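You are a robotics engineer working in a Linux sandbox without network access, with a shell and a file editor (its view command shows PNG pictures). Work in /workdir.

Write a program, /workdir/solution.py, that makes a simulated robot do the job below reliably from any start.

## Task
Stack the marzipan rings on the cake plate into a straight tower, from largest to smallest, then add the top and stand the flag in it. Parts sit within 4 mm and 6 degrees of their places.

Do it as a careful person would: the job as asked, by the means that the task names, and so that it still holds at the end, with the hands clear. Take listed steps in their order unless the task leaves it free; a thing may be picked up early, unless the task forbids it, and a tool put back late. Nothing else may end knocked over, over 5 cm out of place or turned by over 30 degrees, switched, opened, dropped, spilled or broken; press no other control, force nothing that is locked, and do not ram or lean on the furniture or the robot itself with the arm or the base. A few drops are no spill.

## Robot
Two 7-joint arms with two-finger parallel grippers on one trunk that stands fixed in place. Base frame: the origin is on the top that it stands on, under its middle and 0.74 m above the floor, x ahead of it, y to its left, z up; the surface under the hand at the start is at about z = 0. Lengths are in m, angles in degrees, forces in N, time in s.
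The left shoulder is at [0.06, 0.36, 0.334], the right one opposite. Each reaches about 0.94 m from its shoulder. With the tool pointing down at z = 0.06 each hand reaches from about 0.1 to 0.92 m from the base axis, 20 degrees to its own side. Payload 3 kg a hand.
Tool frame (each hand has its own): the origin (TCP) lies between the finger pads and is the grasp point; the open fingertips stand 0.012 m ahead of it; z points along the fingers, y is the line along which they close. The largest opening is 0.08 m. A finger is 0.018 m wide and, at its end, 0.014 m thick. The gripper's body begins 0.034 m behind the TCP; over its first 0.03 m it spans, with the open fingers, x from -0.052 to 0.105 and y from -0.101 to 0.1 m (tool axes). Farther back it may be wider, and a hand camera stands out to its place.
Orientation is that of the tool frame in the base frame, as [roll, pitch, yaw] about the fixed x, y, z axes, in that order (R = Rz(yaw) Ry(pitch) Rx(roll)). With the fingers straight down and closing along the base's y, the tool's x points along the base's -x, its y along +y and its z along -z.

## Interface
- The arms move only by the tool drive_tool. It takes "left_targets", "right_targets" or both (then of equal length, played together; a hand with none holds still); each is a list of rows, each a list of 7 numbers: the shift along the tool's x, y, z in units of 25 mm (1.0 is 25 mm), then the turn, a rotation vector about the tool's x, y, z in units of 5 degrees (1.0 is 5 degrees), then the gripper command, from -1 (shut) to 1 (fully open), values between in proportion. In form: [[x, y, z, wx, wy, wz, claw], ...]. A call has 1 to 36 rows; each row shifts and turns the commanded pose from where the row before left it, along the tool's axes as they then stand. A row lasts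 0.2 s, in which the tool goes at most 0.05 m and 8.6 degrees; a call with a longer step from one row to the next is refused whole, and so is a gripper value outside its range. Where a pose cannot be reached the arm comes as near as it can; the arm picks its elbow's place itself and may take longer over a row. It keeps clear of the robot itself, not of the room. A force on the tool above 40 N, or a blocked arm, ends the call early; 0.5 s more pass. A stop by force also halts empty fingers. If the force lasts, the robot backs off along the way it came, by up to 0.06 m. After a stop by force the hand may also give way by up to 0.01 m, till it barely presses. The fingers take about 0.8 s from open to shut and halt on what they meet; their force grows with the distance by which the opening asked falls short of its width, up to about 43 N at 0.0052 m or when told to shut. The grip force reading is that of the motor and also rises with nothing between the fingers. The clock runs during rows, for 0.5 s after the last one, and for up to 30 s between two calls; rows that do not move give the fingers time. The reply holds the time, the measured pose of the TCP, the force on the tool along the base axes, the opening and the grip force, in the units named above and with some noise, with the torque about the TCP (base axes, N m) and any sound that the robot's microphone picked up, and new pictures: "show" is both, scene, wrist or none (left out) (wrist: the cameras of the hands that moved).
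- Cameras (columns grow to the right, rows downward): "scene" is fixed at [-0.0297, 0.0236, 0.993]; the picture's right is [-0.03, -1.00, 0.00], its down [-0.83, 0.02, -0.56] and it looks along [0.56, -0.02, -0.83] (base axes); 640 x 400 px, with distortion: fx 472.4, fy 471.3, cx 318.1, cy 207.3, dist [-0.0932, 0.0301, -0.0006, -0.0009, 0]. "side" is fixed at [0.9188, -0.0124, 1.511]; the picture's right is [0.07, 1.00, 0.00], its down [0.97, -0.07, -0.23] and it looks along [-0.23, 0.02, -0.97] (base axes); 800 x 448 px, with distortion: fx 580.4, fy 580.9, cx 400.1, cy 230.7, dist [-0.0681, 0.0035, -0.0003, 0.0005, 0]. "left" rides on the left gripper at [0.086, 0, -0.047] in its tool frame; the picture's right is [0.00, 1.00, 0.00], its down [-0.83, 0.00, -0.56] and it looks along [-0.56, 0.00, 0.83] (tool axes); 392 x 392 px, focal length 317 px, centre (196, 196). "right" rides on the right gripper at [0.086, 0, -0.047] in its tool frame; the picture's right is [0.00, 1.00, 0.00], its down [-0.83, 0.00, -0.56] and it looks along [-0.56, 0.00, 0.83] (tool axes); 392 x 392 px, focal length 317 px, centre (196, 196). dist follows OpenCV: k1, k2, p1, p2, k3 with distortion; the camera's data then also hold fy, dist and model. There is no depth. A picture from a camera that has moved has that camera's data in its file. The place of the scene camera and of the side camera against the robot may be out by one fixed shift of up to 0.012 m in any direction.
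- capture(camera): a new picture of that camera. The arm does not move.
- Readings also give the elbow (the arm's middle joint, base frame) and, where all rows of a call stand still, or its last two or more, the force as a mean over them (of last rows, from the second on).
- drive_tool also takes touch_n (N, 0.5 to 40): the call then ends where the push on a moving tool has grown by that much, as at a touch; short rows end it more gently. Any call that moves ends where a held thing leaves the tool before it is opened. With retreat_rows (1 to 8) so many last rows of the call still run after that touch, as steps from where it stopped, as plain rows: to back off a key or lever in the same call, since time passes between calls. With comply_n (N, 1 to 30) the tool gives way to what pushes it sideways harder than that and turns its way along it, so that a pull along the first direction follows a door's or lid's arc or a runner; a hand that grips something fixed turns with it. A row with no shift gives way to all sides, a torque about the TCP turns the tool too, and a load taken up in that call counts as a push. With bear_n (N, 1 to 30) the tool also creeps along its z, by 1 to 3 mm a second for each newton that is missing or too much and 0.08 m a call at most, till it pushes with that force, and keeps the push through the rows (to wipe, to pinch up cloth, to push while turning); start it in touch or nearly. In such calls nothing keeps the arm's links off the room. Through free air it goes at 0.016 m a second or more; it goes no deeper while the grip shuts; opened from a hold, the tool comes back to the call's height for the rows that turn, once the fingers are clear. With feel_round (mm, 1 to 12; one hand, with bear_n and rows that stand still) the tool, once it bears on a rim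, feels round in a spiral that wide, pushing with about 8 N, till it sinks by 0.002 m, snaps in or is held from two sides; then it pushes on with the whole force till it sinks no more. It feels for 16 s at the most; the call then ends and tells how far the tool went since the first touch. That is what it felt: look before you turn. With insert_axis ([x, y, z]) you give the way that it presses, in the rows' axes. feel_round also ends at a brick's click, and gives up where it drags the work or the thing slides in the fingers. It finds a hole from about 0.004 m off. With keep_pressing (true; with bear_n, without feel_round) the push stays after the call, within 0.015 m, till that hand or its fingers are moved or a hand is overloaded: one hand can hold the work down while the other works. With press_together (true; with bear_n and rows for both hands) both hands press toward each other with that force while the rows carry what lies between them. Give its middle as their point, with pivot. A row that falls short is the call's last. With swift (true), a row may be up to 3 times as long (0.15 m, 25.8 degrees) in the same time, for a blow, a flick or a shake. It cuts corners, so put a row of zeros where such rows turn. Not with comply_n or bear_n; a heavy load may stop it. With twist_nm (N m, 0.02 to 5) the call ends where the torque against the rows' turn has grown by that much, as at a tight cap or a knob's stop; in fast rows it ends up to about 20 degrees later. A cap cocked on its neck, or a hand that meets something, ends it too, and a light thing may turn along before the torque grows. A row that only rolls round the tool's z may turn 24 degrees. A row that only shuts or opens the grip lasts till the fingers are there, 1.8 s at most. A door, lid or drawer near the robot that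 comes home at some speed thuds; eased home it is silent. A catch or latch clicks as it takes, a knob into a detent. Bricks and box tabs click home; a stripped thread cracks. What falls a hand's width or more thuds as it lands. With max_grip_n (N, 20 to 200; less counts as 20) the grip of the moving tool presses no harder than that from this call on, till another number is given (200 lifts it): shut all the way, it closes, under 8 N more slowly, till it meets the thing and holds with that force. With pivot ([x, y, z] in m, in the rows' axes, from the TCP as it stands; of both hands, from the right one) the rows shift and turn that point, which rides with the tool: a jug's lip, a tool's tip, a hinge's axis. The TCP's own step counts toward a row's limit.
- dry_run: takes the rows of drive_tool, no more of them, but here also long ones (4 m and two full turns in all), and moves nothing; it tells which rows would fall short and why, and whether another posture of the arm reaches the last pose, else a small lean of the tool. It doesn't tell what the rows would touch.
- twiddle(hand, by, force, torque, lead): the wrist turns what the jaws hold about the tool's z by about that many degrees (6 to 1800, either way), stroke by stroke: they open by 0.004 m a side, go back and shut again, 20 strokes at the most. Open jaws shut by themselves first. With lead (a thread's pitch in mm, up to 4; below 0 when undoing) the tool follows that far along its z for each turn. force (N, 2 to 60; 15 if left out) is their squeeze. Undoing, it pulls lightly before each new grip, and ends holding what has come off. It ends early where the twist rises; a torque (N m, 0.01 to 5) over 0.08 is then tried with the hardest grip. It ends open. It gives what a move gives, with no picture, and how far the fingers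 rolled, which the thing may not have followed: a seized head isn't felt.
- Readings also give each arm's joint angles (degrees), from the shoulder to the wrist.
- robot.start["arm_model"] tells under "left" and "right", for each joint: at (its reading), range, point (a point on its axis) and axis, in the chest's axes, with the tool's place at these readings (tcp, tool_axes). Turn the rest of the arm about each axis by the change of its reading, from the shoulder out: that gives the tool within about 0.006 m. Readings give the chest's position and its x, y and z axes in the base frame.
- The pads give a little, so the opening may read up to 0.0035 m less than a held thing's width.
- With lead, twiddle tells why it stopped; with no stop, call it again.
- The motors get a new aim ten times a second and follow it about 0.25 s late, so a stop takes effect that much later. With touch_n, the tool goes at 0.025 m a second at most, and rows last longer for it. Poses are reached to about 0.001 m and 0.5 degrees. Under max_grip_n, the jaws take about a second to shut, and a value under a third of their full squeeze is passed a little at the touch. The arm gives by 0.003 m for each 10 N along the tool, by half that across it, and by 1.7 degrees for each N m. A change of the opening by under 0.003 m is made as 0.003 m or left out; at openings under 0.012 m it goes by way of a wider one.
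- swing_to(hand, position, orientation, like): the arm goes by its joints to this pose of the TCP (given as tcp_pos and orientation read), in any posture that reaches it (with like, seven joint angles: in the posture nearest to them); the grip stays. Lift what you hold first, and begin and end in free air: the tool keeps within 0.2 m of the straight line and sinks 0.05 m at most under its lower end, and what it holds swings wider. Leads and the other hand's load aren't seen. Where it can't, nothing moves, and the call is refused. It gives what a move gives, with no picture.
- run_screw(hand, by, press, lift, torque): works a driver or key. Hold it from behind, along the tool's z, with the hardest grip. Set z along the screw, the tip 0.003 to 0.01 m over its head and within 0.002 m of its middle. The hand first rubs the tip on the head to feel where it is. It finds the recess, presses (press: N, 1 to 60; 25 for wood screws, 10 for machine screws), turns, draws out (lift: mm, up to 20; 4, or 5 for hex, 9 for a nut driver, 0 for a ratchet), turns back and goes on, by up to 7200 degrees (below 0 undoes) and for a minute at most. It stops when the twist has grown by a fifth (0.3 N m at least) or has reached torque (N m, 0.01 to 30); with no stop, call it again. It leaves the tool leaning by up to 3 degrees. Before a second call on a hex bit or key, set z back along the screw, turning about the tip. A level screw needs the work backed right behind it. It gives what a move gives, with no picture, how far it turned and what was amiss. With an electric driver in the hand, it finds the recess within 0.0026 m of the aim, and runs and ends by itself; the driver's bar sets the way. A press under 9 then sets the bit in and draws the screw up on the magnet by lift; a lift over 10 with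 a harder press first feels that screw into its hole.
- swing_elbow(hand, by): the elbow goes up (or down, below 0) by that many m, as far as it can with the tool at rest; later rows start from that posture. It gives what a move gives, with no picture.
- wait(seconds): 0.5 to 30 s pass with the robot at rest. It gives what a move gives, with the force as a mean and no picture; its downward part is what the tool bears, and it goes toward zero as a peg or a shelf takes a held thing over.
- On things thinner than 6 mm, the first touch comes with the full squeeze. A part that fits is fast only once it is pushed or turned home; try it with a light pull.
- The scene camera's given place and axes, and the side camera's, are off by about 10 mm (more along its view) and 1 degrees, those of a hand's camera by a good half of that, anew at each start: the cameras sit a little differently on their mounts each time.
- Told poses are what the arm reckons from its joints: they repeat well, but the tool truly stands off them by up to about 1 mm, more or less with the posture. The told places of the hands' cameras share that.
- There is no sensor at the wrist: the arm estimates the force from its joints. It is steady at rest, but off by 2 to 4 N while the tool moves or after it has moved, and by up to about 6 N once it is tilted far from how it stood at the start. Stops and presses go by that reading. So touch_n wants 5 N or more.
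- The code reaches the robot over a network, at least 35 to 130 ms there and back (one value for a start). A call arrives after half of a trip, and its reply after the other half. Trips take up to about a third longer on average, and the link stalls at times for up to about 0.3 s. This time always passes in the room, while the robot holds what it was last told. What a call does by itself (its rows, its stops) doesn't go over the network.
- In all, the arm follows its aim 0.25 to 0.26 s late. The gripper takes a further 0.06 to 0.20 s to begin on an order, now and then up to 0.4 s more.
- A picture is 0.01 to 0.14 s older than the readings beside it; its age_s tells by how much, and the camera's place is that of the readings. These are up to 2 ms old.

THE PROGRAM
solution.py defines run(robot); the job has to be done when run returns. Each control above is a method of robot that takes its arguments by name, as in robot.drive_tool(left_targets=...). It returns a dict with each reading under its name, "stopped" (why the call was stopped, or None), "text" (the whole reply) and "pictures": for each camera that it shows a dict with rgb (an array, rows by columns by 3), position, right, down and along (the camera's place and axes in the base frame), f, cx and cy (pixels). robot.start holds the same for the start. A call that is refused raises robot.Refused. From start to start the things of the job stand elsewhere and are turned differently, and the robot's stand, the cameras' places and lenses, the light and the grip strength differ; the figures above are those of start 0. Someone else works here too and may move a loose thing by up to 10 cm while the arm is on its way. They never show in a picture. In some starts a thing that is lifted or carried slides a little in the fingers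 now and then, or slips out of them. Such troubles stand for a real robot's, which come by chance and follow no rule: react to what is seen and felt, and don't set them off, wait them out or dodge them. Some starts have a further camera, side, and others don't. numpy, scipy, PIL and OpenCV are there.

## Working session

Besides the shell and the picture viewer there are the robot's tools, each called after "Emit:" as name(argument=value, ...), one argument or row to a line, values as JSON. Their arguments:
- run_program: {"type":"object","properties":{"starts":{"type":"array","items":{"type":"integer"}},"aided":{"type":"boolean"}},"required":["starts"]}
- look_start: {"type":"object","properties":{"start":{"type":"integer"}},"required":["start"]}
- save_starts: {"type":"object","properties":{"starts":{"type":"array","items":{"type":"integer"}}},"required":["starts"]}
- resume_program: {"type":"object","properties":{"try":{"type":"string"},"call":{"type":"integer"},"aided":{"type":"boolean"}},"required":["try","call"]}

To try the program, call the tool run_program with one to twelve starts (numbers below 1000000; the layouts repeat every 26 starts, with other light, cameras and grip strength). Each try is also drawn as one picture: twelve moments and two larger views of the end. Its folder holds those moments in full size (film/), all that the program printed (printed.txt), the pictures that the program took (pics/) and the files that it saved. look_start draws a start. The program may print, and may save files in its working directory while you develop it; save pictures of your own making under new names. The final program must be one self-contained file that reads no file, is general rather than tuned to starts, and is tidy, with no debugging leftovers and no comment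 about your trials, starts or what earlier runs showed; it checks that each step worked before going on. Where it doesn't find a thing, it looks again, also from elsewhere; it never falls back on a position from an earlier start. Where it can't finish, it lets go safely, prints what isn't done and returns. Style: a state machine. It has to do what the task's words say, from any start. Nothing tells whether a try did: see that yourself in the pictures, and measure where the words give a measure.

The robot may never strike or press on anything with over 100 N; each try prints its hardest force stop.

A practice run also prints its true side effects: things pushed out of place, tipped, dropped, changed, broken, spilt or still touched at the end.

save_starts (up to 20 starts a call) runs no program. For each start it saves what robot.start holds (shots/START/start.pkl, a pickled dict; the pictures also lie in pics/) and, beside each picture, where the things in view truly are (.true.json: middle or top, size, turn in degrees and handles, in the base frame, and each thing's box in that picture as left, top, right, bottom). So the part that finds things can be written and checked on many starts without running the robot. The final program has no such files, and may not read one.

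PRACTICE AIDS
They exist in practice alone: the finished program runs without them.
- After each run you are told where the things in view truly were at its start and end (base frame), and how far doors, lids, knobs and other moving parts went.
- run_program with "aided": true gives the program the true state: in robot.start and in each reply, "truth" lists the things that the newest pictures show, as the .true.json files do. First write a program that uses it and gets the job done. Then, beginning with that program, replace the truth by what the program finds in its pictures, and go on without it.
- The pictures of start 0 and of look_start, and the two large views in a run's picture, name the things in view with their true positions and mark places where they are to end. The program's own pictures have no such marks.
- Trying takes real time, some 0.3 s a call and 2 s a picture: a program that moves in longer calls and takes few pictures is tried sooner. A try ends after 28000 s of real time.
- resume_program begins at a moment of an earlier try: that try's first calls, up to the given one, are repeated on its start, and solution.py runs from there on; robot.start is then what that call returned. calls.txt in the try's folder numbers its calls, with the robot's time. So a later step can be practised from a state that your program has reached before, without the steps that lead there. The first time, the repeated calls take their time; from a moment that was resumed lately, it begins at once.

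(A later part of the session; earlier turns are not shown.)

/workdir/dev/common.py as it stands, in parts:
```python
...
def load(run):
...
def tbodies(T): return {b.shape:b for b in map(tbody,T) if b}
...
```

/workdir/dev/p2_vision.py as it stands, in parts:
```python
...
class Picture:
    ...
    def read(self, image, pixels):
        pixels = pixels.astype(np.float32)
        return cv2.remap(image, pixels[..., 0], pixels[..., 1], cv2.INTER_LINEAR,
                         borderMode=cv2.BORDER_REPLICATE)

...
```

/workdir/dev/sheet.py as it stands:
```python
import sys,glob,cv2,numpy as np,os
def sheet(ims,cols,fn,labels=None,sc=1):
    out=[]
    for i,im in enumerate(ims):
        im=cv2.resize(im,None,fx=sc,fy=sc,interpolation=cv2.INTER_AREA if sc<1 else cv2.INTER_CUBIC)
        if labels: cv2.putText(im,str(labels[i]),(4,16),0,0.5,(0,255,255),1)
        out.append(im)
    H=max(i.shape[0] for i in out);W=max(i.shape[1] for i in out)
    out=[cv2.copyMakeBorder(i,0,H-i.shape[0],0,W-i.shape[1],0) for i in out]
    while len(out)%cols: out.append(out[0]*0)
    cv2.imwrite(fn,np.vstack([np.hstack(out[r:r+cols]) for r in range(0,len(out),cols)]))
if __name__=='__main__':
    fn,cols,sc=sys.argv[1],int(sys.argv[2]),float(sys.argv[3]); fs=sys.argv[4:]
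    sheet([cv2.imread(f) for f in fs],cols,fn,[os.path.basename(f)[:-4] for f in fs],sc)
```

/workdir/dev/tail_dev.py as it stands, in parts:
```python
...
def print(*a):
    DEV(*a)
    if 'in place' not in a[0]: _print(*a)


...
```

```bash
cd /workdir; for s in 52 54; do grep -B4 -A1 "left the tool" runs/022_start$s/dev.txt | cut -c1-400; echo; done
```

```text
   [113] t=292.7 cpu=0.3 inspect/travel 85 mm ring r 6 p=[0.4853, -0.1606, 0.0711] o=[-179.8, 0.1, -109.9] F=[-0.1, 1.0, 0.1] gap=0.0394 0.0 q=[15, 18, 8, 143, -8, 20, -39] 
   [114] t=295.7 cpu=0.2 grasp 85 mm ring r 11 p=[0.4851, -0.1601, 0.027] o=[-179.8, 0.1, -109.9] F=[0.2, 0.5, 3.7] gap=0.0346 0.1 q=[17, 25, 6, 141, -11, 14, -37] 
share at grip 0.98 0.49 [-0.4 -0.1 -0. ]
   [115] t=298.0 cpu=0.0 grasp 85 mm ring r 3 p=[0.4854, -0.1605, 0.0269] o=[-179.8, 0.1, -109.9] F=[0.6, 0.3, 3.5] gap=0.0173 14.8 q=[17, 25, 6, 141, -11, 14, -37] 
   [117] t=299.7 cpu=0.1 grasp 85 mm ring r 5 p=[0.4858, -0.1604, 0.0618] o=[-179.8, 0.1, -109.9] F=[0.5, 0.2, -0.3] gap=0.015 0.0 q=[15, 19, 8, 142, -9, 19, -39] stopped in row 5 (right hand): the held thing left the tool; the commanded pose is now the measured one held true [ -1.7 -27.1  41.9] tilt 0 est [ -0.  -33.    6.5]
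85 mm ring: it slipped out of the fingers

   [99] t=254.2 cpu=0.4 inspect/travel 95 mm ring l 6 p=[0.673, 0.3925, 0.0718] o=[-179.8, -0.1, 140.1] F=[-0.2, 0.0, -0.2] gap=0.0338 0.1 q=[5, 34, -8, 112, 8, 34, -48] 
   [100] t=257.4 cpu=0.2 grasp 95 mm ring l 12 p=[0.672, 0.3914, 0.0266] o=[180.0, 0.3, 140.1] F=[0.6, -0.3, 0.2] gap=0.0338 0.1 q=[4, 39, -7, 111, 9, 30, -49] 
share at grip 0.91 0.49 [-0.5  0.1 -0.1]
   [101] t=259.3 cpu=0.1 grasp 95 mm ring l 3 p=[0.672, 0.3915, 0.0267] o=[179.9, 0.3, 139.5] F=[1.0, -0.8, 0.6] gap=0.0174 7.7 q=[4, 39, -7, 111, 9, 30, -49] 
   [103] t=260.9 cpu=0.1 grasp 95 mm ring l 5 p=[0.672, 0.3917, 0.0617] o=[179.9, 0.3, 139.6] F=[0.7, 0.3, 0.0] gap=0.0146 0.0 q=[6, 35, -8, 113, 9, 33, -50] stopped in row 5 (left hand): the held thing left the tool; the commanded pose is now the measured one held true [  2.3 -31.6  41.6] tilt 0 est [ -0.  -38.    6.5]
95 mm ring: it slipped out of the fingers
```

```bash
cd /workdir; cat > /tmp/tr.py <<'EOF'
exec(open('/workdir/dev/common.py').read())
run,a,b=sys.argv[1],int(sys.argv[2]),int(sys.argv[3])
st,log=pickle.load(open(f'/workdir/runs/{run}/log.pkl','rb'))
prev={}
for t,r in log:
    n=r['snap']['n']; T=tbodies(r.get('truth') or [])
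    ch=[f'{s.name[:3]} {np.round(x.middle*1000).astype(int)}' for s,x in T.items() if s in prev and np.abs(prev[s]-x.middle).max()>1e-4]
    prev.update({s:x.middle for s,x in T.items()})
    if a<=n<=b:
        h=t and [h for h in('left','right') if h+'_tcp_pos' in r and r[h+'_tcp_pos'][2]<.33]
        print(n,t,[(r[x+'_tcp_pos'],r[x+'_contact_force']) for x in h],ch)
EOF
python3 /tmp/tr.py 022_start52 163 206 | cut -c1-260
```

```text
163 carry/travel 65 mm ring [([0.465, -0.0064, 0.2289], [-0.9, -1.2, 0.9])] ['65  [465  -6 217]']
164 set_down/put 65 mm ring [([0.4644, -0.007, 0.1891], [0.3, -0.4, 1.7])] ['65  [465  -7 177]']
165 set_down/put/shift_load 65 mm ring [([0.4651, -0.0076, 0.178], [0.5, 0.3, 3.0])] ['135 [466  -8  47]', '125 [465  -6  64]', '115 [465  -7  81]', '105 [464  -7  98]', '95  [466  -7 115]', '85  [465  -7 132]', '75  [465  -7 149]', '65  [465  -7 166]']
166 set_down/put/let_go 65 mm ring [([0.4651, -0.0075, 0.1779], [0.7, 0.3, 1.1])] ['135 [466  -8  48]', '125 [465  -6  65]', '115 [465  -7  82]', '105 [464  -7  99]', '95  [467  -7 116]', '85  [465  -7 133]', '75  [466  -7 150]', '65  [465  -7 167]']
167 set_down/put/let_go 65 mm ring [([0.4652, -0.0067, 0.2134], [-1.5, -0.2, -0.4])] []
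168 verify/look/travel 65 mm ring [([0.4483, -0.0349, 0.2923], [1.3, 0.9, -0.8])] []
169 inspect/look/use/travel 55 mm ring [] []
170 inspect/look/travel 55 mm ring [([0.6705, 0.1748, 0.1345], [0.9, 1.1, 0.9])] []
171 inspect/travel 55 mm ring [([0.6755, 0.15, 0.071], [1.1, 0.0, 0.2])] []
172 grasp 55 mm ring [([0.6755, 0.1509, 0.026], [0.5, 0.8, 0.2])] []
173 grasp 55 mm ring [([0.6754, 0.151, 0.0259], [0.5, 0.8, 0.4])] []
174 grasp 55 mm ring [] []
175 grasp 55 mm ring [([0.6752, 0.151, 0.0611], [0.7, 1.3, 0.1])] ['55  [675 150  54]']
176 carry/travel 55 mm ring [([0.4649, -0.0074, 0.2447], [1.6, 1.0, -0.2])] ['55  [465  -8 238]']
177 set_down/put 55 mm ring [([0.465, -0.0053, 0.2014], [0.7, -0.5, -0.7])] ['55  [465  -6 195]']
178 set_down/put/shift_load 55 mm ring [([0.4661, -0.0062, 0.1899], [0.7, 0.2, 0.4])] ['85  [466  -7 133]', '75  [466  -7 149]', '65  [466  -7 166]', '55  [466  -7 183]']
179 set_down/put/let_go 55 mm ring [([0.4661, -0.0063, 0.1899], [0.8, -0.2, -0.8])] ['75  [467  -8 150]', '65  [467  -8 167]', '55  [466  -7 184]']
180 set_down/put/let_go 55 mm ring [([0.4659, -0.0065, 0.2246], [1.0, 0.6, -0.9])] []
181 verify/look/travel 55 mm ring [([0.4573, 0.0253, 0.3073], [1.1, 0.0, -0.2])] []
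182 inspect/look/use/travel top [] []
183 inspect/look/travel top [([0.6483, -0.0893, 0.1355], [-0.2, -0.5, 2.3])] []
184 inspect/travel top [([0.6555, -0.0693, 0.0713], [-0.6, 1.0, 2.6])] []
185 grasp top [([0.6557, -0.0691, 0.0263], [-0.8, -0.8, 3.2])] []
186 grasp top [([0.6559, -0.0693, 0.0265], [-1.0, -1.5, 1.7])] ['top [656 -69  24]']
187 grasp top [([0.6562, -0.0698, 0.0616], [-0.1, -0.5, 0.3])] ['top [656 -69  59]']
188 carry/travel top [([0.465, -0.0045, 0.2624], [2.1, -2.3, 0.8])] ['top [465  -4 260]']
189 set_down/put top [([0.4653, -0.007, 0.218], [0.0, -1.1, 3.4])] ['top [466  -6 215]']
190 set_down/put/shift_load top [([0.4647, -0.0074, 0.2074], [0.3, -1.4, 4.3])] ['75  [467  -7 149]', '65  [468  -7 166]', '55  [468  -7 183]', 'top [465  -7 205]']
191 set_down/put/let_go top [([0.4648, -0.0074, 0.2074], [0.2, -1.3, 3.1])] ['85  [467  -7 133]', '75  [467  -7 150]', '65  [470  -7 167]', '55  [470  -7 184]']
192 set_down/put/let_go top [([0.4645, -0.0076, 0.2422], [0.9, -1.3, 0.0])] []
193 verify/look/travel top [] []
194 inspect/look/travel flag [([0.6275, 0.0031, 0.2014], [0.1, 1.2, 0.8])] []
195 inspect/travel flag [([0.634, 0.047, 0.1579], [-1.4, 0.5, 3.9])] []
196 grasp flag [([0.6352, 0.0452, 0.1134], [0.9, 0.2, 2.1])] []
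197 grasp flag [([0.6353, 0.0451, 0.1135], [1.0, 0.1, 2.1])] ['fla [635  44  64]']
198 grasp flag [([0.635, 0.0454, 0.1486], [0.4, 0.8, 0.4])] ['fla [635  45  99]']
199 carry/travel flag [] ['fla [463  -8 297]']
200 set_down/put flag [] ['fla [465  -7 283]']
201 set_down/put/shift_load flag [([0.4658, -0.0071, 0.3029], [0.8, 0.6, 1.7])] ['105 [464  -7  98]', '95  [467  -7 115]', '85  [467  -7 132]', '75  [467  -7 149]', '65  [470  -7 166]', '55  [470  -7 183]', 'fla [465  -7 250]']
202 set_down/put/let_go flag [([0.4658, -0.0071, 0.3028], [0.9, 0.5, 1.2])] ['105 [464  -7  99]', '95  [467  -7 116]', '85  [467  -7 133]', '75  [467  -7 150]', '65  [470  -7 167]', '55  [470  -7 184]', 'fla [466  -4 248]']
203 set_down/put/let_go flag [] []
204 verify/look/travel flag [] []
205 verify/look/travel flag [] []
206 finish/rest_hands/use/travel flag [] []
```

```bash
cd /workdir/dev; wc -l p*.py tail_dev.py extra_*.py; cat build.sh; cat p1_shapes.py
```

```text
  273 p1_shapes.py
  423 p2_vision.py
  245 p3_motion.py
  115 p4_grips.py
  502 p5_job.py
   34 plantest.py
  110 profilefit.py
   66 tail_dev.py
   22 extra_drop.py
   13 extra_ring0.py
 1803 total
#!/bin/bash
cd /workdir
cat dev/p[0-9]_*.py > solution.py
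[ "$1" = dev ] && cat dev/tail_dev.py >> solution.py
python3 -c "import ast;ast.parse(open('/workdir/solution.py').read())" && wc -l solution.py
"""Stack the marzipan rings on the cake plate, add the top and stand the flag in it.

Every part is round about an axis, so each is found by fitting its outline to the
pictures of the hand cameras.  The same fit calibrates those cameras, tells how a part
lies in the fingers and checks it once it is set down.  Lengths are in metres and
angles in degrees; a part's place is the middle of its underside.
"""
from collections import Counter, namedtuple
from itertools import product

import cv2
import numpy as np
from scipy.ndimage import map_coordinates
from scipy.optimize import least_squares
from scipy.spatial.transform import Rotation

MM = 0.001
UP = np.array([0.0, 0.0, 1.0])


# ------------------------------------------------------------------ geometry

def unit(v):
    return v / np.maximum(np.linalg.norm(v, axis=-1, keepdims=True), 1e-12)


def turn(axis, degrees):
    return Rotation.from_euler(axis, degrees, degrees=True).as_matrix()


def rotation(vector):
    return Rotation.from_rotvec(vector).as_matrix()


def lean_vector(axis):
    """Rotation vector of the shortest turn from straight up to the axis."""
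    hinge = np.array([-axis[1], axis[0], 0.0])
    return unit(hinge) * np.arctan2(np.linalg.norm(hinge), axis[2])


def angle_between(a, b):
    return float(np.degrees(np.arccos(np.clip(a @ b, -1, 1))))


def spokes(count):
    """Unit vectors spread evenly round the z axis."""
    angles = np.arange(count) * 2 * np.pi / count
    return np.stack([np.cos(angles), np.sin(angles), np.zeros(count)], axis=1)


def box_distance(points, low, high):
    """Distance of points from a box, below zero inside it."""
    beyond = np.maximum(np.subtract(low, points), np.subtract(points, high))
    return np.linalg.norm(np.maximum(beyond, 0), axis=-1) + np.minimum(beyond.max(axis=-1), 0)


def box_corners(low, high):
    return np.array(list(product(*zip(low, high))))


def apart(a, b):
    """Level distance between two places."""
    return float(np.linalg.norm((a - b)[:2]))


class Pose(namedtuple("Pose", "pos axes")):
    """A place with three axes (the columns of a rotation matrix)."""

    def shifted(self, offset):
        return Pose(self.pos + offset, self.axes)

    def backed(self, distance):
        return self.shifted(-distance * self.axes[:, 2])

    def local(self, points):
        return (points - self.pos) @ self.axes

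    def world(self, points):
        return self.pos + np.asarray(points) @ self.axes.T


TOOL = Pose(np.zeros(3), np.eye(3))


# -------------------------------------------------------------------- shapes

# An outline is where the line of sight grazes a profile of (radius, height) corners,
# from outside (side 1) or inside (side -1).  The channel falls across it in the
# direction of `fall`.  With `facing`, it only counts where a surface with that normal
# faces the camera.  A `stark` one also shows against marzipan behind it.
Outline = namedtuple("Outline", "profile side channel fall facing stark",
                     defaults=(1, None, False))
# A probe tells a shape roughly from above: the channel is high on one circle at this
# height and low on the others.
Probe = namedtuple("Probe", "channel height high lows")


def profile(*corners):
    return np.array(corners, dtype=float) * MM


class Shape:
    def __init__(self, name, outer, outlines, probe, inner=None):
        self.name, self.outlines, self.probe = name, outlines, probe
        self.radius, self.height = outer.max(axis=0)
        self.levels = np.linspace(0, self.height, int(self.height / (4 * MM)) + 2)
        self.outer = np.interp(self.levels, outer[:, 1], outer[:, 0])
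        self.inner = (np.zeros_like(self.levels) if inner is None
                      else np.interp(self.levels, inner[:, 1], inner[:, 0]))
        self.surface = np.concatenate([
            spokes(int(radius / MM) + 4) * radius + UP * z
            for radii in (self.outer, self.inner) for radius, z in zip(radii, self.levels)
            if radius > 0])


WALL = 18 * MM
RING_OUTSIDE = profile((6.3, 0), (8.9, 1.1), (8.8, 11.6), (6.5, 15.7), (2, 17))
RING_INSIDE = profile((-5, 0), (-7.6, 1.1), (-8.4, 5.8), (-8.1, 11.6), (-5.9, 15.7), (-2, 17))


def ring_shape(diameter):
    middle = (diameter - WALL) / 2
    outer, inner = RING_OUTSIDE + [middle, 0], RING_INSIDE + [middle, 0]
    return Shape(f"{diameter / MM:.0f} mm ring", outer,
                 [Outline(outer, 1, "crust"), Outline(inner, -1, "crust", -1, (-1, 0)),
                  Outline(inner, -1, "crust", -1, (1, 0), True)],
                 Probe("crust", 8 * MM, middle, (middle + 17 * MM, max(middle - 15 * MM, 0))),
                 inner)


RINGS = [ring_shape(diameter * MM) for diameter in range(145, 50, -10)]

TOP_BODY = profile((19.4, 0), (20.9, 2), (20.8, 16), (16.9, 22), (11, 25.3), (4.5, 27.5))
TOP = Shape("top", TOP_BODY,
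            [Outline(TOP_BODY[:3], 1, "warmth", 1, (0.8, 0.6)),
             Outline(TOP_BODY[3:4], 1, "warmth", -1, (0.8, 0.6), True),
             Outline(TOP_BODY[3:5], 1, "colour", 1, (-0.75, -0.66), True),
             Outline(TOP_BODY[5:], 1, "warmth", 1, (-1, 0), True)],
            Probe("warmth", 13 * MM, 14 * MM, (30 * MM,)))

PLATE_FLOOR = 11 * MM
PLATE = Shape("plate", profile((88, 0), (92, 14), (92, 18)),
              [Outline(profile((85.4, 17.5)), 1, "white")],
              Probe("red", 16 * MM, 80 * MM, (92 * MM,)),
              profile((1, 0), (1, 10), (79, 12), (86, 18)))

HOLDER_BODY = profile((13.8, 0), (13.8, 15))
HOLDER = Shape("flag holder", HOLDER_BODY, [Outline(HOLDER_BODY[1:], 1, "red")],
               Probe("green", 12 * MM, 8 * MM, (22 * MM,)))

POLE_RADIUS = 2 * MM
FLAG = Shape("flag", profile((2, 0), (2, 95), (6.15, 96), (6.15, 106)),
             [Outline(profile((6.15, 96)), 1, "brass", 1, (1, 0)),
              Outline(profile((2, 4.8)), 1, "straw", 1, (1, 0))], None)
CLOTH = np.array([(out, z) for out in range(6, 47, 4) for z in range(57, 90, 4)]) * MM


class Body:
    """A shape at a place.

    `side` points to the flag's cloth, or to where a ring has been gripped: that leaves
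    its opposite side a little out of round.
    """

    def __init__(self, shape, pos, axis=UP, side=(0, 0, 0)):
        self.shape, self.side = shape, np.array(side, dtype=float)
        self.pos, self.axis = np.array(pos, dtype=float), unit(np.array(axis, dtype=float))

    def copy(self):
        return Body(self.shape, self.pos, self.axis, self.side)

    def upright(self, pos):
        return Body(self.shape, pos, UP, self.side)

    @property
    def frame(self):
        return Pose(self.pos, rotation(lean_vector(self.axis)))

    @property
    def middle(self):
        return self.pos + self.axis * self.shape.height / 2

    @property
    def tilt(self):
        return angle_between(self.axis, UP)

    def carried(self, start, end):
        """The body after the motion that takes one pose to another."""
        spin = end.axes @ start.axes.T
        return Body(self.shape, end.world(start.local(self.pos)), spin @ self.axis,
                    spin @ self.side)

    def swung(self, vector, height):
        """The body turned by a rotation vector about the point at this height on its axis."""
        pivot = self.pos + height * self.axis
        return self.carried(Pose(pivot, np.eye(3)), Pose(pivot, rotation(vector)))

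    @property
    def lowest(self):
        return self.pos[2] - self.shape.radius * np.sin(np.radians(self.tilt))

    def cloth_points(self, direction):
        out = unit(direction - (direction @ self.axis) * self.axis)
        return self.pos + CLOTH[:, :1] * out + CLOTH[:, 1:] * self.axis

    def points(self):
        points = self.frame.world(self.shape.surface)
        if self.shape is FLAG:
            return np.concatenate([points, self.cloth_points(self.side)])
        return points

    def covers(self, eye, points, margin):
        """Which lines of sight through the points meet the body, before or behind them."""
        frame, shape = self.frame, self.shape
        eye, rays = frame.local(eye), (points - eye) @ frame.axes
        rise = np.where(np.abs(rays[:, 2:]) > 1e-9, rays[:, 2:], 1e-9)
        reach = (shape.levels - eye[2]) / rise
        radii = np.hypot(eye[0] + reach * rays[:, :1], eye[1] + reach * rays[:, 1:2])
        hits = (((radii < shape.outer + margin) & (reach > 0)).any(axis=1)
                & (radii > shape.inner - margin).any(axis=1))
        if shape is FLAG:
            cloth = frame.local(self.cloth_points(self.side)) - eye
            misses = np.linalg.norm(np.cross(unit(rays)[:, None], cloth), axis=-1)
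            hits |= misses.min(axis=1) < margin + 3 * MM
        return hits

    def struck(self, eye, rays):
        """Where rays from above first meet the body, and which of them do."""
        frame, shape = self.frame, self.shape
        start, steps = frame.local(eye), rays @ frame.axes
        levels = np.arange(shape.height, 0, -0.2 * MM)
        reach = (levels - start[2]) / np.minimum(steps[:, 2:], -1e-3)
        radii = np.hypot(start[0] + reach * steps[:, :1], start[1] + reach * steps[:, 1:2])
        inside = ((radii < np.interp(levels, shape.levels, shape.outer))
                  & (radii > np.interp(levels, shape.levels, shape.inner)))
        first = reach[np.arange(len(rays)), inside.argmax(axis=1)]
        return eye + first[:, None] * rays, inside.any(axis=1)

    def outlines(self, eye):
        """Yield each outline seen from the eye with its points and their normals."""
        frame = self.frame
        local_eye = frame.local(eye)
        for outline in self.shape.outlines:
            corners = outline.profile
            out = spokes(int(np.clip(corners[:, 0].max() / MM * 2.5, 28, 140)))
            sight = np.arctan2(corners[:, 0] - (out @ local_eye)[:, None],
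                               local_eye[2] - corners[:, 1])
            grazed = np.argmax(outline.side * sight, axis=1)
            sight = sight[np.arange(len(out)), grazed, None]
            points = out * corners[grazed, :1] + UP * corners[grazed, 1:]
            normals = outline.fall * (out * np.cos(sight) + UP * np.sin(sight))
            keep = (out @ (self.side @ frame.axes) > -0.3) | (self.shape is FLAG)
            if outline.facing:
                surface = out * outline.facing[0] + UP * outline.facing[1]
                keep &= (unit(local_eye - points) * surface).sum(axis=1) > 0
            if outline.side < 0:
                keep &= ~self.covers(eye, frame.world(points + 0.8 * MM * normals), 0)
            yield outline, frame.world(points[keep]), normals[keep] @ frame.axes.T
        if self.shape is FLAG:
            across = unit(np.cross(self.axis, self.pos - eye))
            for normal in (across, -across):
                heights = np.arange(7, 88 if normal @ self.side < 0.1 else 50, 4) * MM
                yield (Outline(None, 1, "straw"),
                       self.pos + heights[:, None] * self.axis + POLE_RADIUS * normal,
                       np.tile(normal, (len(heights), 1)))


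def finger_boxes(gap):
    """Tip and root of the finger on the tool's +y side, as boxes in the tool frame."""
    return (([-9 * MM, gap / 2, -0.06], [9 * MM, gap / 2 + 14 * MM, 12 * MM]),
            ([-11 * MM, gap / 2 + 4 * MM, -0.06], [11 * MM, gap / 2 + 28 * MM, -12 * MM]))
```

```bash
cd /workdir/dev; cat p2_vision.py
```

```text
# -------------------------------------------------------------------- vision

CHANNELS = {
    "red": lambda r, g, b: r,
    "green": lambda r, g, b: g,
    "warmth": lambda r, g, b: r - b,
    "white": lambda r, g, b: 3 * r - 2 * b,
    "icing": lambda r, g, b: b / (r + 30),
    "straw": lambda r, g, b: r + g - b,
    "brass": lambda r, g, b: -200 * b / (g + 10),
    "cloth": lambda r, g, b: r - 2 * g + b / 2,
}


class Picture:
    """A hand camera's picture.  Its pose follows the calibration of that camera."""

    def __init__(self, camera, shot, tcp, gap):
        self.camera, self.gap = camera, gap
        self.tool = Pose(np.array(tcp), Camera.axes_of(shot) @ camera.told.axes.T)
        self.focal, self.centre = shot["f"], np.array([shot["cx"], shot["cy"]]) - 0.5
        self.rgb = np.asarray(shot["rgb"], dtype=np.float32)
        self.size = np.array(self.rgb.shape[1::-1])
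        self.crusts = {}

    @property
    def pose(self):
        mount = self.camera.mount
        return Pose(self.tool.world(mount.pos), self.tool.axes @ mount.axes)

    def project(self, points):
        """Pixels and depths of points."""
        local = self.pose.local(points)
        depth = np.maximum(local[..., 2], 0.01)
        return self.centre + self.focal * local[..., :2] / depth[..., None], depth

    def channel(self, name, depth):
        """Warmth is red less blue; crust is warmth with the icing lines filled in."""
        if name == "colour":
            return self.rgb
        if name != "crust":
            return np.ascontiguousarray(CHANNELS[name](*np.moveaxis(self.rgb, -1, 0)))
        warmth = self.channel("warmth", depth)
        width = (int(2.5 * MM * self.focal / depth) | 1) + 2
        if width not in self.crusts:
            disc = cv2.getStructuringElement(cv2.MORPH_ELLIPSE, (width, width))
            self.crusts[width] = cv2.morphologyEx(warmth, cv2.MORPH_CLOSE, disc)
        return self.crusts[width]

    def shows(self, points, border=3):
        """Which points lie inside the picture and clear of the fingers."""
        pixels, depth = self.project(points)
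        seen = ((pixels > border) & (pixels < self.size - 1 - border)).all(axis=-1) & (depth > 0.02)
        eye = self.camera.mount.pos
        rays = self.tool.local(points) - eye
        rays[np.abs(rays) < 1e-9] = 1e-9
        margin = self.camera.doubt + 1.5 * MM
        for mirror in ([1, 1, 1], [1, -1, 1]):
            for low, high in finger_boxes(self.gap):
                near = (np.subtract(low, margin) - eye * mirror) / (rays * mirror)
                far = (np.add(high, margin) - eye * mirror) / (rays * mirror)
                seen &= np.minimum(near, far).max(axis=-1) > np.maximum(near, far).min(axis=-1)
        return seen

    def overlooks(self, body):
        """Whether the body is seen steeply enough to be measured."""
        return angle_between(unit(self.pose.pos - body.middle), UP) < 50

    def lines_up(self, one, other):
        """Whether two bodies lie on about the same line of sight."""
        eye = self.pose.pos
        return np.linalg.norm(np.cross(unit(one.middle - eye), other.middle - eye)) < 0.02

    def read(self, image, pixels):
        pixels = pixels.astype(np.float32)
        return cv2.remap(image, pixels[..., 0], pixels[..., 1], cv2.INTER_LINEAR,
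                         borderMode=cv2.BORDER_REPLICATE)

    def from_above(self, channel, z, cell):
        """The channel on the level plane at z: (values with NaN where unseen, places)."""
        eye = self.pose.pos
        ahead = self.pose.axes[:, 2]
        depth = (eye[2] - z) / max(-ahead[2], 0.5)
        steps = np.arange(-0.85 * depth, 0.85 * depth, cell)
        places = np.stack(np.meshgrid(steps, steps, [0.0], indexing="ij"), axis=-1)[:, :, 0]
        places += eye + depth * ahead
        places[..., 2] = z
        image = cv2.GaussianBlur(self.channel(channel, depth), (0, 0),
                                 0.4 * cell * self.focal / depth)
        values = self.read(image, self.project(places)[0])
        values[~self.shows(places, 0)] = np.nan
        return values, places


class Camera:
    """Where a hand camera sits on its tool: as told, and as calibrated."""

    def __init__(self, tool, shot):
        self.told = Pose(tool.local(np.array(shot["position"])), tool.axes.T @ self.axes_of(shot))
        self.mount = self.told
        self.doubt = 6 * MM

    @staticmethod
    def axes_of(shot):
        axes = np.stack([shot["right"], shot["down"], shot["along"]], axis=1)
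        return Rotation.from_matrix(axes).as_matrix()


Edges = namedtuple("Edges", "points normals pixels found seen")
EDGE_STEP = 20
EDGE_BLOOM = 0.4


def find_edges(picture, body, others, reach):
    """Search the picture across the body's outlines, up to `reach` to either side."""
    eye, axes = picture.pose
    results = [(np.zeros((0, 3)), np.zeros((0, 2)), np.zeros((0, 2)), np.zeros(0, dtype=bool))]
    total = 0
    for outline, points, normals in body.outlines(eye):
        total += len(points)
        keep = picture.shows(points)
        for other in others:
            if not outline.stark or other.middle[2] > body.middle[2] - 8 * MM:
                keep &= ~other.covers(eye, points + MM * normals, 1.2 * MM)
        if not keep.any():
            continue
        points, normals = points[keep], unit((normals[keep] @ axes)[:, :2])
        pixels, depth = picture.project(points)
        depth = np.median(depth)
        span = max(2.5, reach * picture.focal / depth)
        offsets = np.arange(-round(2 * span) - 3, round(2 * span) + 4) / 2
        lines = pixels[:, None] + offsets[:, None] * normals[:, None]
        along = (normals[:, ::-1] * [1, -1])[:, None]
        image = picture.channel(outline.channel, depth)
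        values = sum(picture.read(image, lines + k * along) for k in (-0.8, 0, 0.8)) / 3
        steps = values[:, :-6] - values[:, 6:]
        sharp = steps + values[:, 2:-4] - values[:, 4:-2]
        if outline.channel == "colour":
            steps, sharp = (np.linalg.norm(v, axis=-1) for v in (steps, sharp))
        offsets = offsets[3:-3]
        peaks = (sharp[:, 1:-1] >= sharp[:, :-2]) & (sharp[:, 1:-1] > sharp[:, 2:])
        liking = peaks * sharp[:, 1:-1] * np.exp(-0.6 * (offsets[1:-1] / span) ** 2)
        rows, best = np.arange(len(points)), liking.argmax(axis=1) + 1
        before, at, after = (sharp[rows, best + k] for k in (-1, 0, 1))
        shift = offsets[best] + 0.25 * (before - after) / np.minimum(before - 2 * at + after, -1e-6)
        found = (liking.max(axis=1) > 0) & (steps[rows, best] > EDGE_STEP)
        results.append((body.frame.local(points), normals,
                        pixels + np.where(found, shift - EDGE_BLOOM, 0)[:, None] * normals, found))
    points, normals, pixels, found = map(np.concatenate, zip(*results))
    return Edges(points, normals, pixels, found, len(points) / total)


def edge_misses(picture, body, edges):
    """Miss of each edge point, in units of its usual scatter, and that unit in pixels."""
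    pixels, depth = picture.project(body.frame.world(edges.points))
    scatter = np.hypot(0.5, 0.3 * MM * picture.focal / depth)
    return ((pixels - edges.pixels) * edges.normals).sum(axis=1) / scatter, scatter


class Match(namedtuple("Match", "body share seen")):
    """`seen` is how much of the outline was in view, `share` how much of that was there."""

    @property
    def merit(self):
        return self.share * min(self.seen / 0.25, 1)

    def good(self, seen=0.35):
        return self.seen >= seen and self.share >= 0.65


def compare(pictures, body, others):
    hits, seen = [], 0
    for picture in pictures:
        edges = find_edges(picture, body, others, 1.5 * MM)
        hits.extend(edges.found & (np.abs(edge_misses(picture, body, edges)[0]) < 2.2))
        seen += edges.seen
    return Match(body, sum(hits) / max(len(hits), 1), seen)


# What is known of a body beforehand: the spreads along three axes of its point at the
# height `pivot`, and of its tilt about these axes.
Belief = namedtuple("Belief", "shift tilt pivot axes", defaults=(0, np.eye(3)))
LEVEL = Belief((0.03, 0.03, 0.5 * MM), (0.3, 0.3, 0.3))
LOOSE = Belief((0.03, 0.03, 6 * MM), (12, 12, 12))
NEARBY = Belief((3 * MM, 3 * MM, MM), (1, 1, 1))
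STANDING = Belief((MM, MM, 1.5 * MM), (4, 4, 4))
WIDEST = np.array([16, 12, 8, 5, 3, 1.5, 1.5]) * MM
WIDE = np.array([8, 5, 3, 1.5, 1.5]) * MM
NARROW = np.array([4, 2, 1.5]) * MM
SHARED_ERROR = 3


def fit(sightings, beliefs, others=(), reaches=WIDE, camera=None):
    """Move bodies, and a camera's mount if given, till outlines and edges agree.

    `sightings` are (picture, body) pairs; `beliefs` maps each body to its Belief.
    """
    slots = {body: slice(6 * i, 6 * i + 6) for i, body in enumerate(beliefs)}
    believed = {body: body.copy() for body in beliefs}
    size = 6 * len(beliefs) + 6
    mount_slot = slice(size - 6, size)
    mount_spread = np.repeat([10 * MM, np.radians(0.8)], 3)
    for reach in reaches:
        measured = [(picture, body, find_edges(picture, body,
                                               [o for o in others if o is not body], reach))
                    for picture, body in sightings]
        for _ in range(3):
            normal, pull = np.zeros((size, size)), np.zeros(size)
            for picture, body, edges in measured:
                misses, scatter = edge_misses(picture, body, edges)
                points = body.frame.world(edges.points)
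                local = picture.pose.local(points)
                across = (edges.normals * local[:, :2]).sum(axis=1) / local[:, 2]
                slope = np.column_stack([edges.normals, -across])
                slope *= (picture.focal / local[:, 2] / scatter)[:, None]
                in_base = slope @ picture.pose.axes.T
                rows = np.zeros((len(points), size))
                rows[:, slots[body]] = np.hstack([in_base, np.cross(points - body.pos, in_base)])
                if picture.camera is camera:
                    rows[:, mount_slot] = -np.hstack([slope, np.cross(local, slope)])
                weights = edges.found / (1 + (misses * MM / reach) ** 2) / SHARED_ERROR ** 2
                normal += rows.T @ (rows * weights[:, None])
                pull -= rows.T @ (misses * weights)
            for body, belief in beliefs.items():
                axes = np.kron(np.eye(2), belief.axes)
                spread = np.concatenate([belief.shift, np.radians(belief.tilt)])
                lever = np.eye(6)
                lever[:3, 3:] = np.cross(belief.pivot * body.axis, np.eye(3))
                stiffness = lever.T @ axes @ np.diag(spread ** -2.0) @ axes.T @ lever
                drift = np.concatenate([body.pos - believed[body].pos,
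                                        np.cross(believed[body].axis, body.axis)])
                normal[slots[body], slots[body]] += stiffness
                pull[slots[body]] -= stiffness @ drift
            normal[mount_slot, mount_slot] += np.diag(mount_spread ** -2.0)
            if camera:
                told, mount = camera.told, camera.mount
                twist = Rotation.from_matrix(told.axes.T @ mount.axes).as_rotvec()
                pull[mount_slot] -= np.concatenate([told.local(mount.pos), twist]) / mount_spread ** 2
            step = np.linalg.solve(normal, pull)
            for body, slot in slots.items():
                body.pos = body.pos + step[slot][:3]
                body.axis = rotation(step[slot][3:]) @ body.axis
            if camera:
                shift, twist = step[mount_slot].reshape(2, 3)
                camera.mount = Pose(mount.world(shift), mount.axes @ rotation(twist))


def match(pictures, guess, belief, others, reaches=WIDE):
    body = guess.copy()
    fit([(picture, body) for picture in pictures], {body: belief}, others, reaches)
    return compare(pictures, body, others)


def best_match(pictures, guesses, belief, others, reaches=WIDE):
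    """Fit from one guess after another, till one of them leaves no doubt."""
    best = None
    for guess in guesses:
        found = match(pictures, guess, belief, others, reaches)
        if not best or found.merit > best.merit + 0.04:
            best = found
        if best.share > 0.88:
            break
    return best


def match_loose(pictures, guess, others):
    """Fit a part that may lean.  The smaller it is, the farther it leans over an edge."""
    shape = guess.shape
    if shape is FLAG:
        guesses = [guess.upright(guess.pos).swung(0.07 * hinge, 0) for hinge in spokes(6)]
        return best_match(pictures, [guess, *guesses], STANDING, others)
    found = match(pictures, guess, LOOSE, others)
    if found.share > 0.8 or shape.radius > 0.035:
        return found
    lower = guess.upright(guess.middle - UP * (shape.height / 2 + 4 * MM))
    guesses = [lower.swung(hinge * 9 * MM / shape.radius, shape.height / 2) for hinge in spokes(6)]
    return best_match(pictures, [found.body, *guesses], LOOSE, others, WIDEST[1:])


def match_holder(pictures, guess):
    guesses = [guess.upright(guess.pos + out * radius)
               for radius in (0.011, 0.022) for out in spokes(round(radius / 0.0018))]
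    return best_match(pictures, [guess, *guesses], LEVEL, ())


def match_held(picture, load, pivot, others):
    """Fit the top or the flag, which may have slid or swung in the fingers since the grip."""
    body = load.carried(TOOL, picture.tool)
    belief = Belief((0.7 * MM, 0.7 * MM, 3 * MM), (0.7, 0.7, 1), pivot, picture.tool.axes)
    found = match([picture], body, belief, others, WIDE[1:])
    if body.shape is TOP and found.share > 0.75:
        return found
    guesses = [body.swung(np.radians(swing) * picture.tool.axes[:, 1], pivot)
               for swing in sorted(range(-40, 41, 4), key=abs)]
    return best_match([picture], guesses, belief._replace(tilt=(0.7, 3, 1)), others, WIDE[1:])


class Imprint:
    """A ring's icing as seen when it is gripped, to follow it in the fingers.

    A slide is six numbers: a shift and a rotation vector in the tool frame.
    """

    SPREAD = np.array([5 * MM, 2 * MM, 5 * MM, 0.1, 0.2, 0.07])
    SLIDES = np.array(list(product(np.arange(-9, 10, 1.5) * MM, [0], np.arange(-3, 13, 1.5) * MM,
                                   np.arange(-3, 4) * 0.07, np.arange(-4, 5) * 0.09, [0])))

    def __init__(self, picture, load):
        self.body, self.slide = load, np.zeros(6)
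        body = load.carried(TOOL, picture.tool)
        grid = np.stack(np.meshgrid(*(np.arange(0, n, 3) for n in picture.size)), axis=-1)
        pixels = grid.reshape(-1, 2)
        rays = np.column_stack([(pixels - picture.centre) / picture.focal, np.ones(len(pixels))])
        points, hit = body.struck(picture.pose.pos, rays @ picture.pose.axes.T)
        hit = (hit & picture.shows(points)).reshape(grid.shape[:2]).astype(np.uint8)
        inner = cv2.erode(hit, np.ones((5, 5))).ravel() > 0
        self.points = picture.tool.local(points[inner])
        self.looks = [self.sample(picture, image, self.slide, self.points)
                      for image in self.images(picture)]

    @staticmethod
    def images(picture):
        image = picture.channel("icing", 1)
        return [cv2.GaussianBlur(image, (0, 0), blur) for blur in (3, 1)]

    @staticmethod
    def sample(picture, image, slides, points):
        """The image at the points after each slide, with mean 0 and spread 1."""
        moved = points @ np.swapaxes(rotation(slides[..., 3:]), -1, -2) + slides[..., None, :3]
        pixels = picture.project(picture.tool.world(moved))[0]
        values = map_coordinates(image, [pixels[..., 1], pixels[..., 0]], order=1, mode="nearest")
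        values -= values.mean(axis=-1, keepdims=True)
        return values / (values.std(axis=-1, keepdims=True) + 1e-6)

    def follow(self, picture):
        """The part as it now lies in the tool frame, or None if it is not recognised."""
        images = self.images(picture)
        seen = np.flatnonzero(picture.shows(picture.tool.world(self.points), 0))

        def refine(slide):
            for image, look in zip(images, self.looks):
                def misses(scaled):
                    values = self.sample(picture, image, scaled * self.SPREAD, self.points[seen])
                    return np.concatenate([np.tanh(values - look[seen]) / 2, scaled])

                slide = least_squares(misses, slide / self.SPREAD, diff_step=1e-3,
                                      xtol=1e-3).x * self.SPREAD
            values = self.sample(picture, images[1], slide, self.points[seen])
            return np.mean(values * self.looks[1][seen]), slide

        likeness, slide = refine(self.slide)
        if likeness < 0.85:
            few = seen[::len(seen) // 300 + 1]
            rough = self.sample(picture, images[0], self.SLIDES, self.points[few]) @ self.looks[0][few]
            likeness, slide = max([(likeness, slide), *map(refine, self.SLIDES[np.argsort(-rough)[:6]])],
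                                  key=lambda result: result[0])
        self.likeness = likeness
        if likeness < 0.6:
            return None
        self.slide = slide
        return self.body.carried(TOOL, Pose(slide[:3], rotation(slide[3:])))


def likely_places(picture, shape, z, count):
    """Places on the level z where the picture looks most like the shape."""
    probe, cell = shape.probe, 2.5 * MM
    values, places = picture.from_above(probe.channel, z + probe.height, cell)
    rim = int(max(probe.lows) / cell) + 2
    padded = np.pad(values, rim, constant_values=np.nan)

    def shifted(offset):
        row, column = rim + np.round(offset[:2] / cell).astype(int)
        return padded[row:row + values.shape[0], column:column + values.shape[1]]

    score = np.zeros_like(values)
    for out in spokes(24):
        low = np.max([shifted(out * radius) for radius in probe.lows], axis=0)
        score += np.nan_to_num(np.clip(shifted(out * probe.high) - low, -20, 70)) / 24
    score = cv2.GaussianBlur(score, (0, 0), 1)
    peaks = np.argwhere((score == cv2.dilate(score, np.ones((9, 9)))) & (score > 14))
    peaks = sorted(map(tuple, peaks), key=lambda peak: -score[peak])
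    return [places[peak] - UP * probe.height for peak in peaks[:count]]


def cloth_share(pictures, flag, direction):
    """Share of a cloth flying in this direction that shows red in the pictures."""
    points = flag.cloth_points(direction)
    red = []
    for picture in pictures:
        pixels = picture.project(points)[0][None]
        values = picture.read(picture.channel("cloth", 1), pixels)[0]
        red.extend(values[picture.shows(points)] > 40)
    return sum(red) / max(len(red), len(points))


def fly_cloth(pictures, flag):
    """Turn the flag's cloth to where the pictures show it; return how much of it they show."""
    directions = spokes(36) @ flag.frame.axes.T
    shares = np.array([cloth_share(pictures, flag, direction) for direction in directions])
    best = np.argmax(shares + (np.roll(shares, 1) + np.roll(shares, -1)) / 2)
    flag.side = directions[best]
    return shares[best]


BOARD_HEIGHT = 11.2 * MM
# The board's corners, measured from the flag holder, which is a part of it.
BOARD = (np.array([-0.295, -0.481]), np.array([0.045, 0.379]))


def board_contrast(picture, board):
    """How clearly the picture shows the edges of a dark board at this pose."""
    corners = np.column_stack([box_corners(*BOARD)[[0, 1, 3, 2]], np.zeros(4)])
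    sides = np.roll(corners, -1, axis=0) - corners
    rim = corners + np.linspace(0.05, 0.95, 25)[:, None, None] * sides
    outward = 9 * MM * unit(np.cross(UP, sides))
    inside, outside = (board.world(rim + k * outward).reshape(-1, 3) for k in (-1, 1))
    inner, outer = (picture.read(picture.rgb, picture.project(points)[0][None])[0]
                    for points in (inside, outside))
    steps = np.minimum(np.linalg.norm(outer - inner, axis=1), 60)
    steps = steps[picture.shows(inside) & picture.shows(outside)]
    return steps.sum() / max(len(steps), 30)
```

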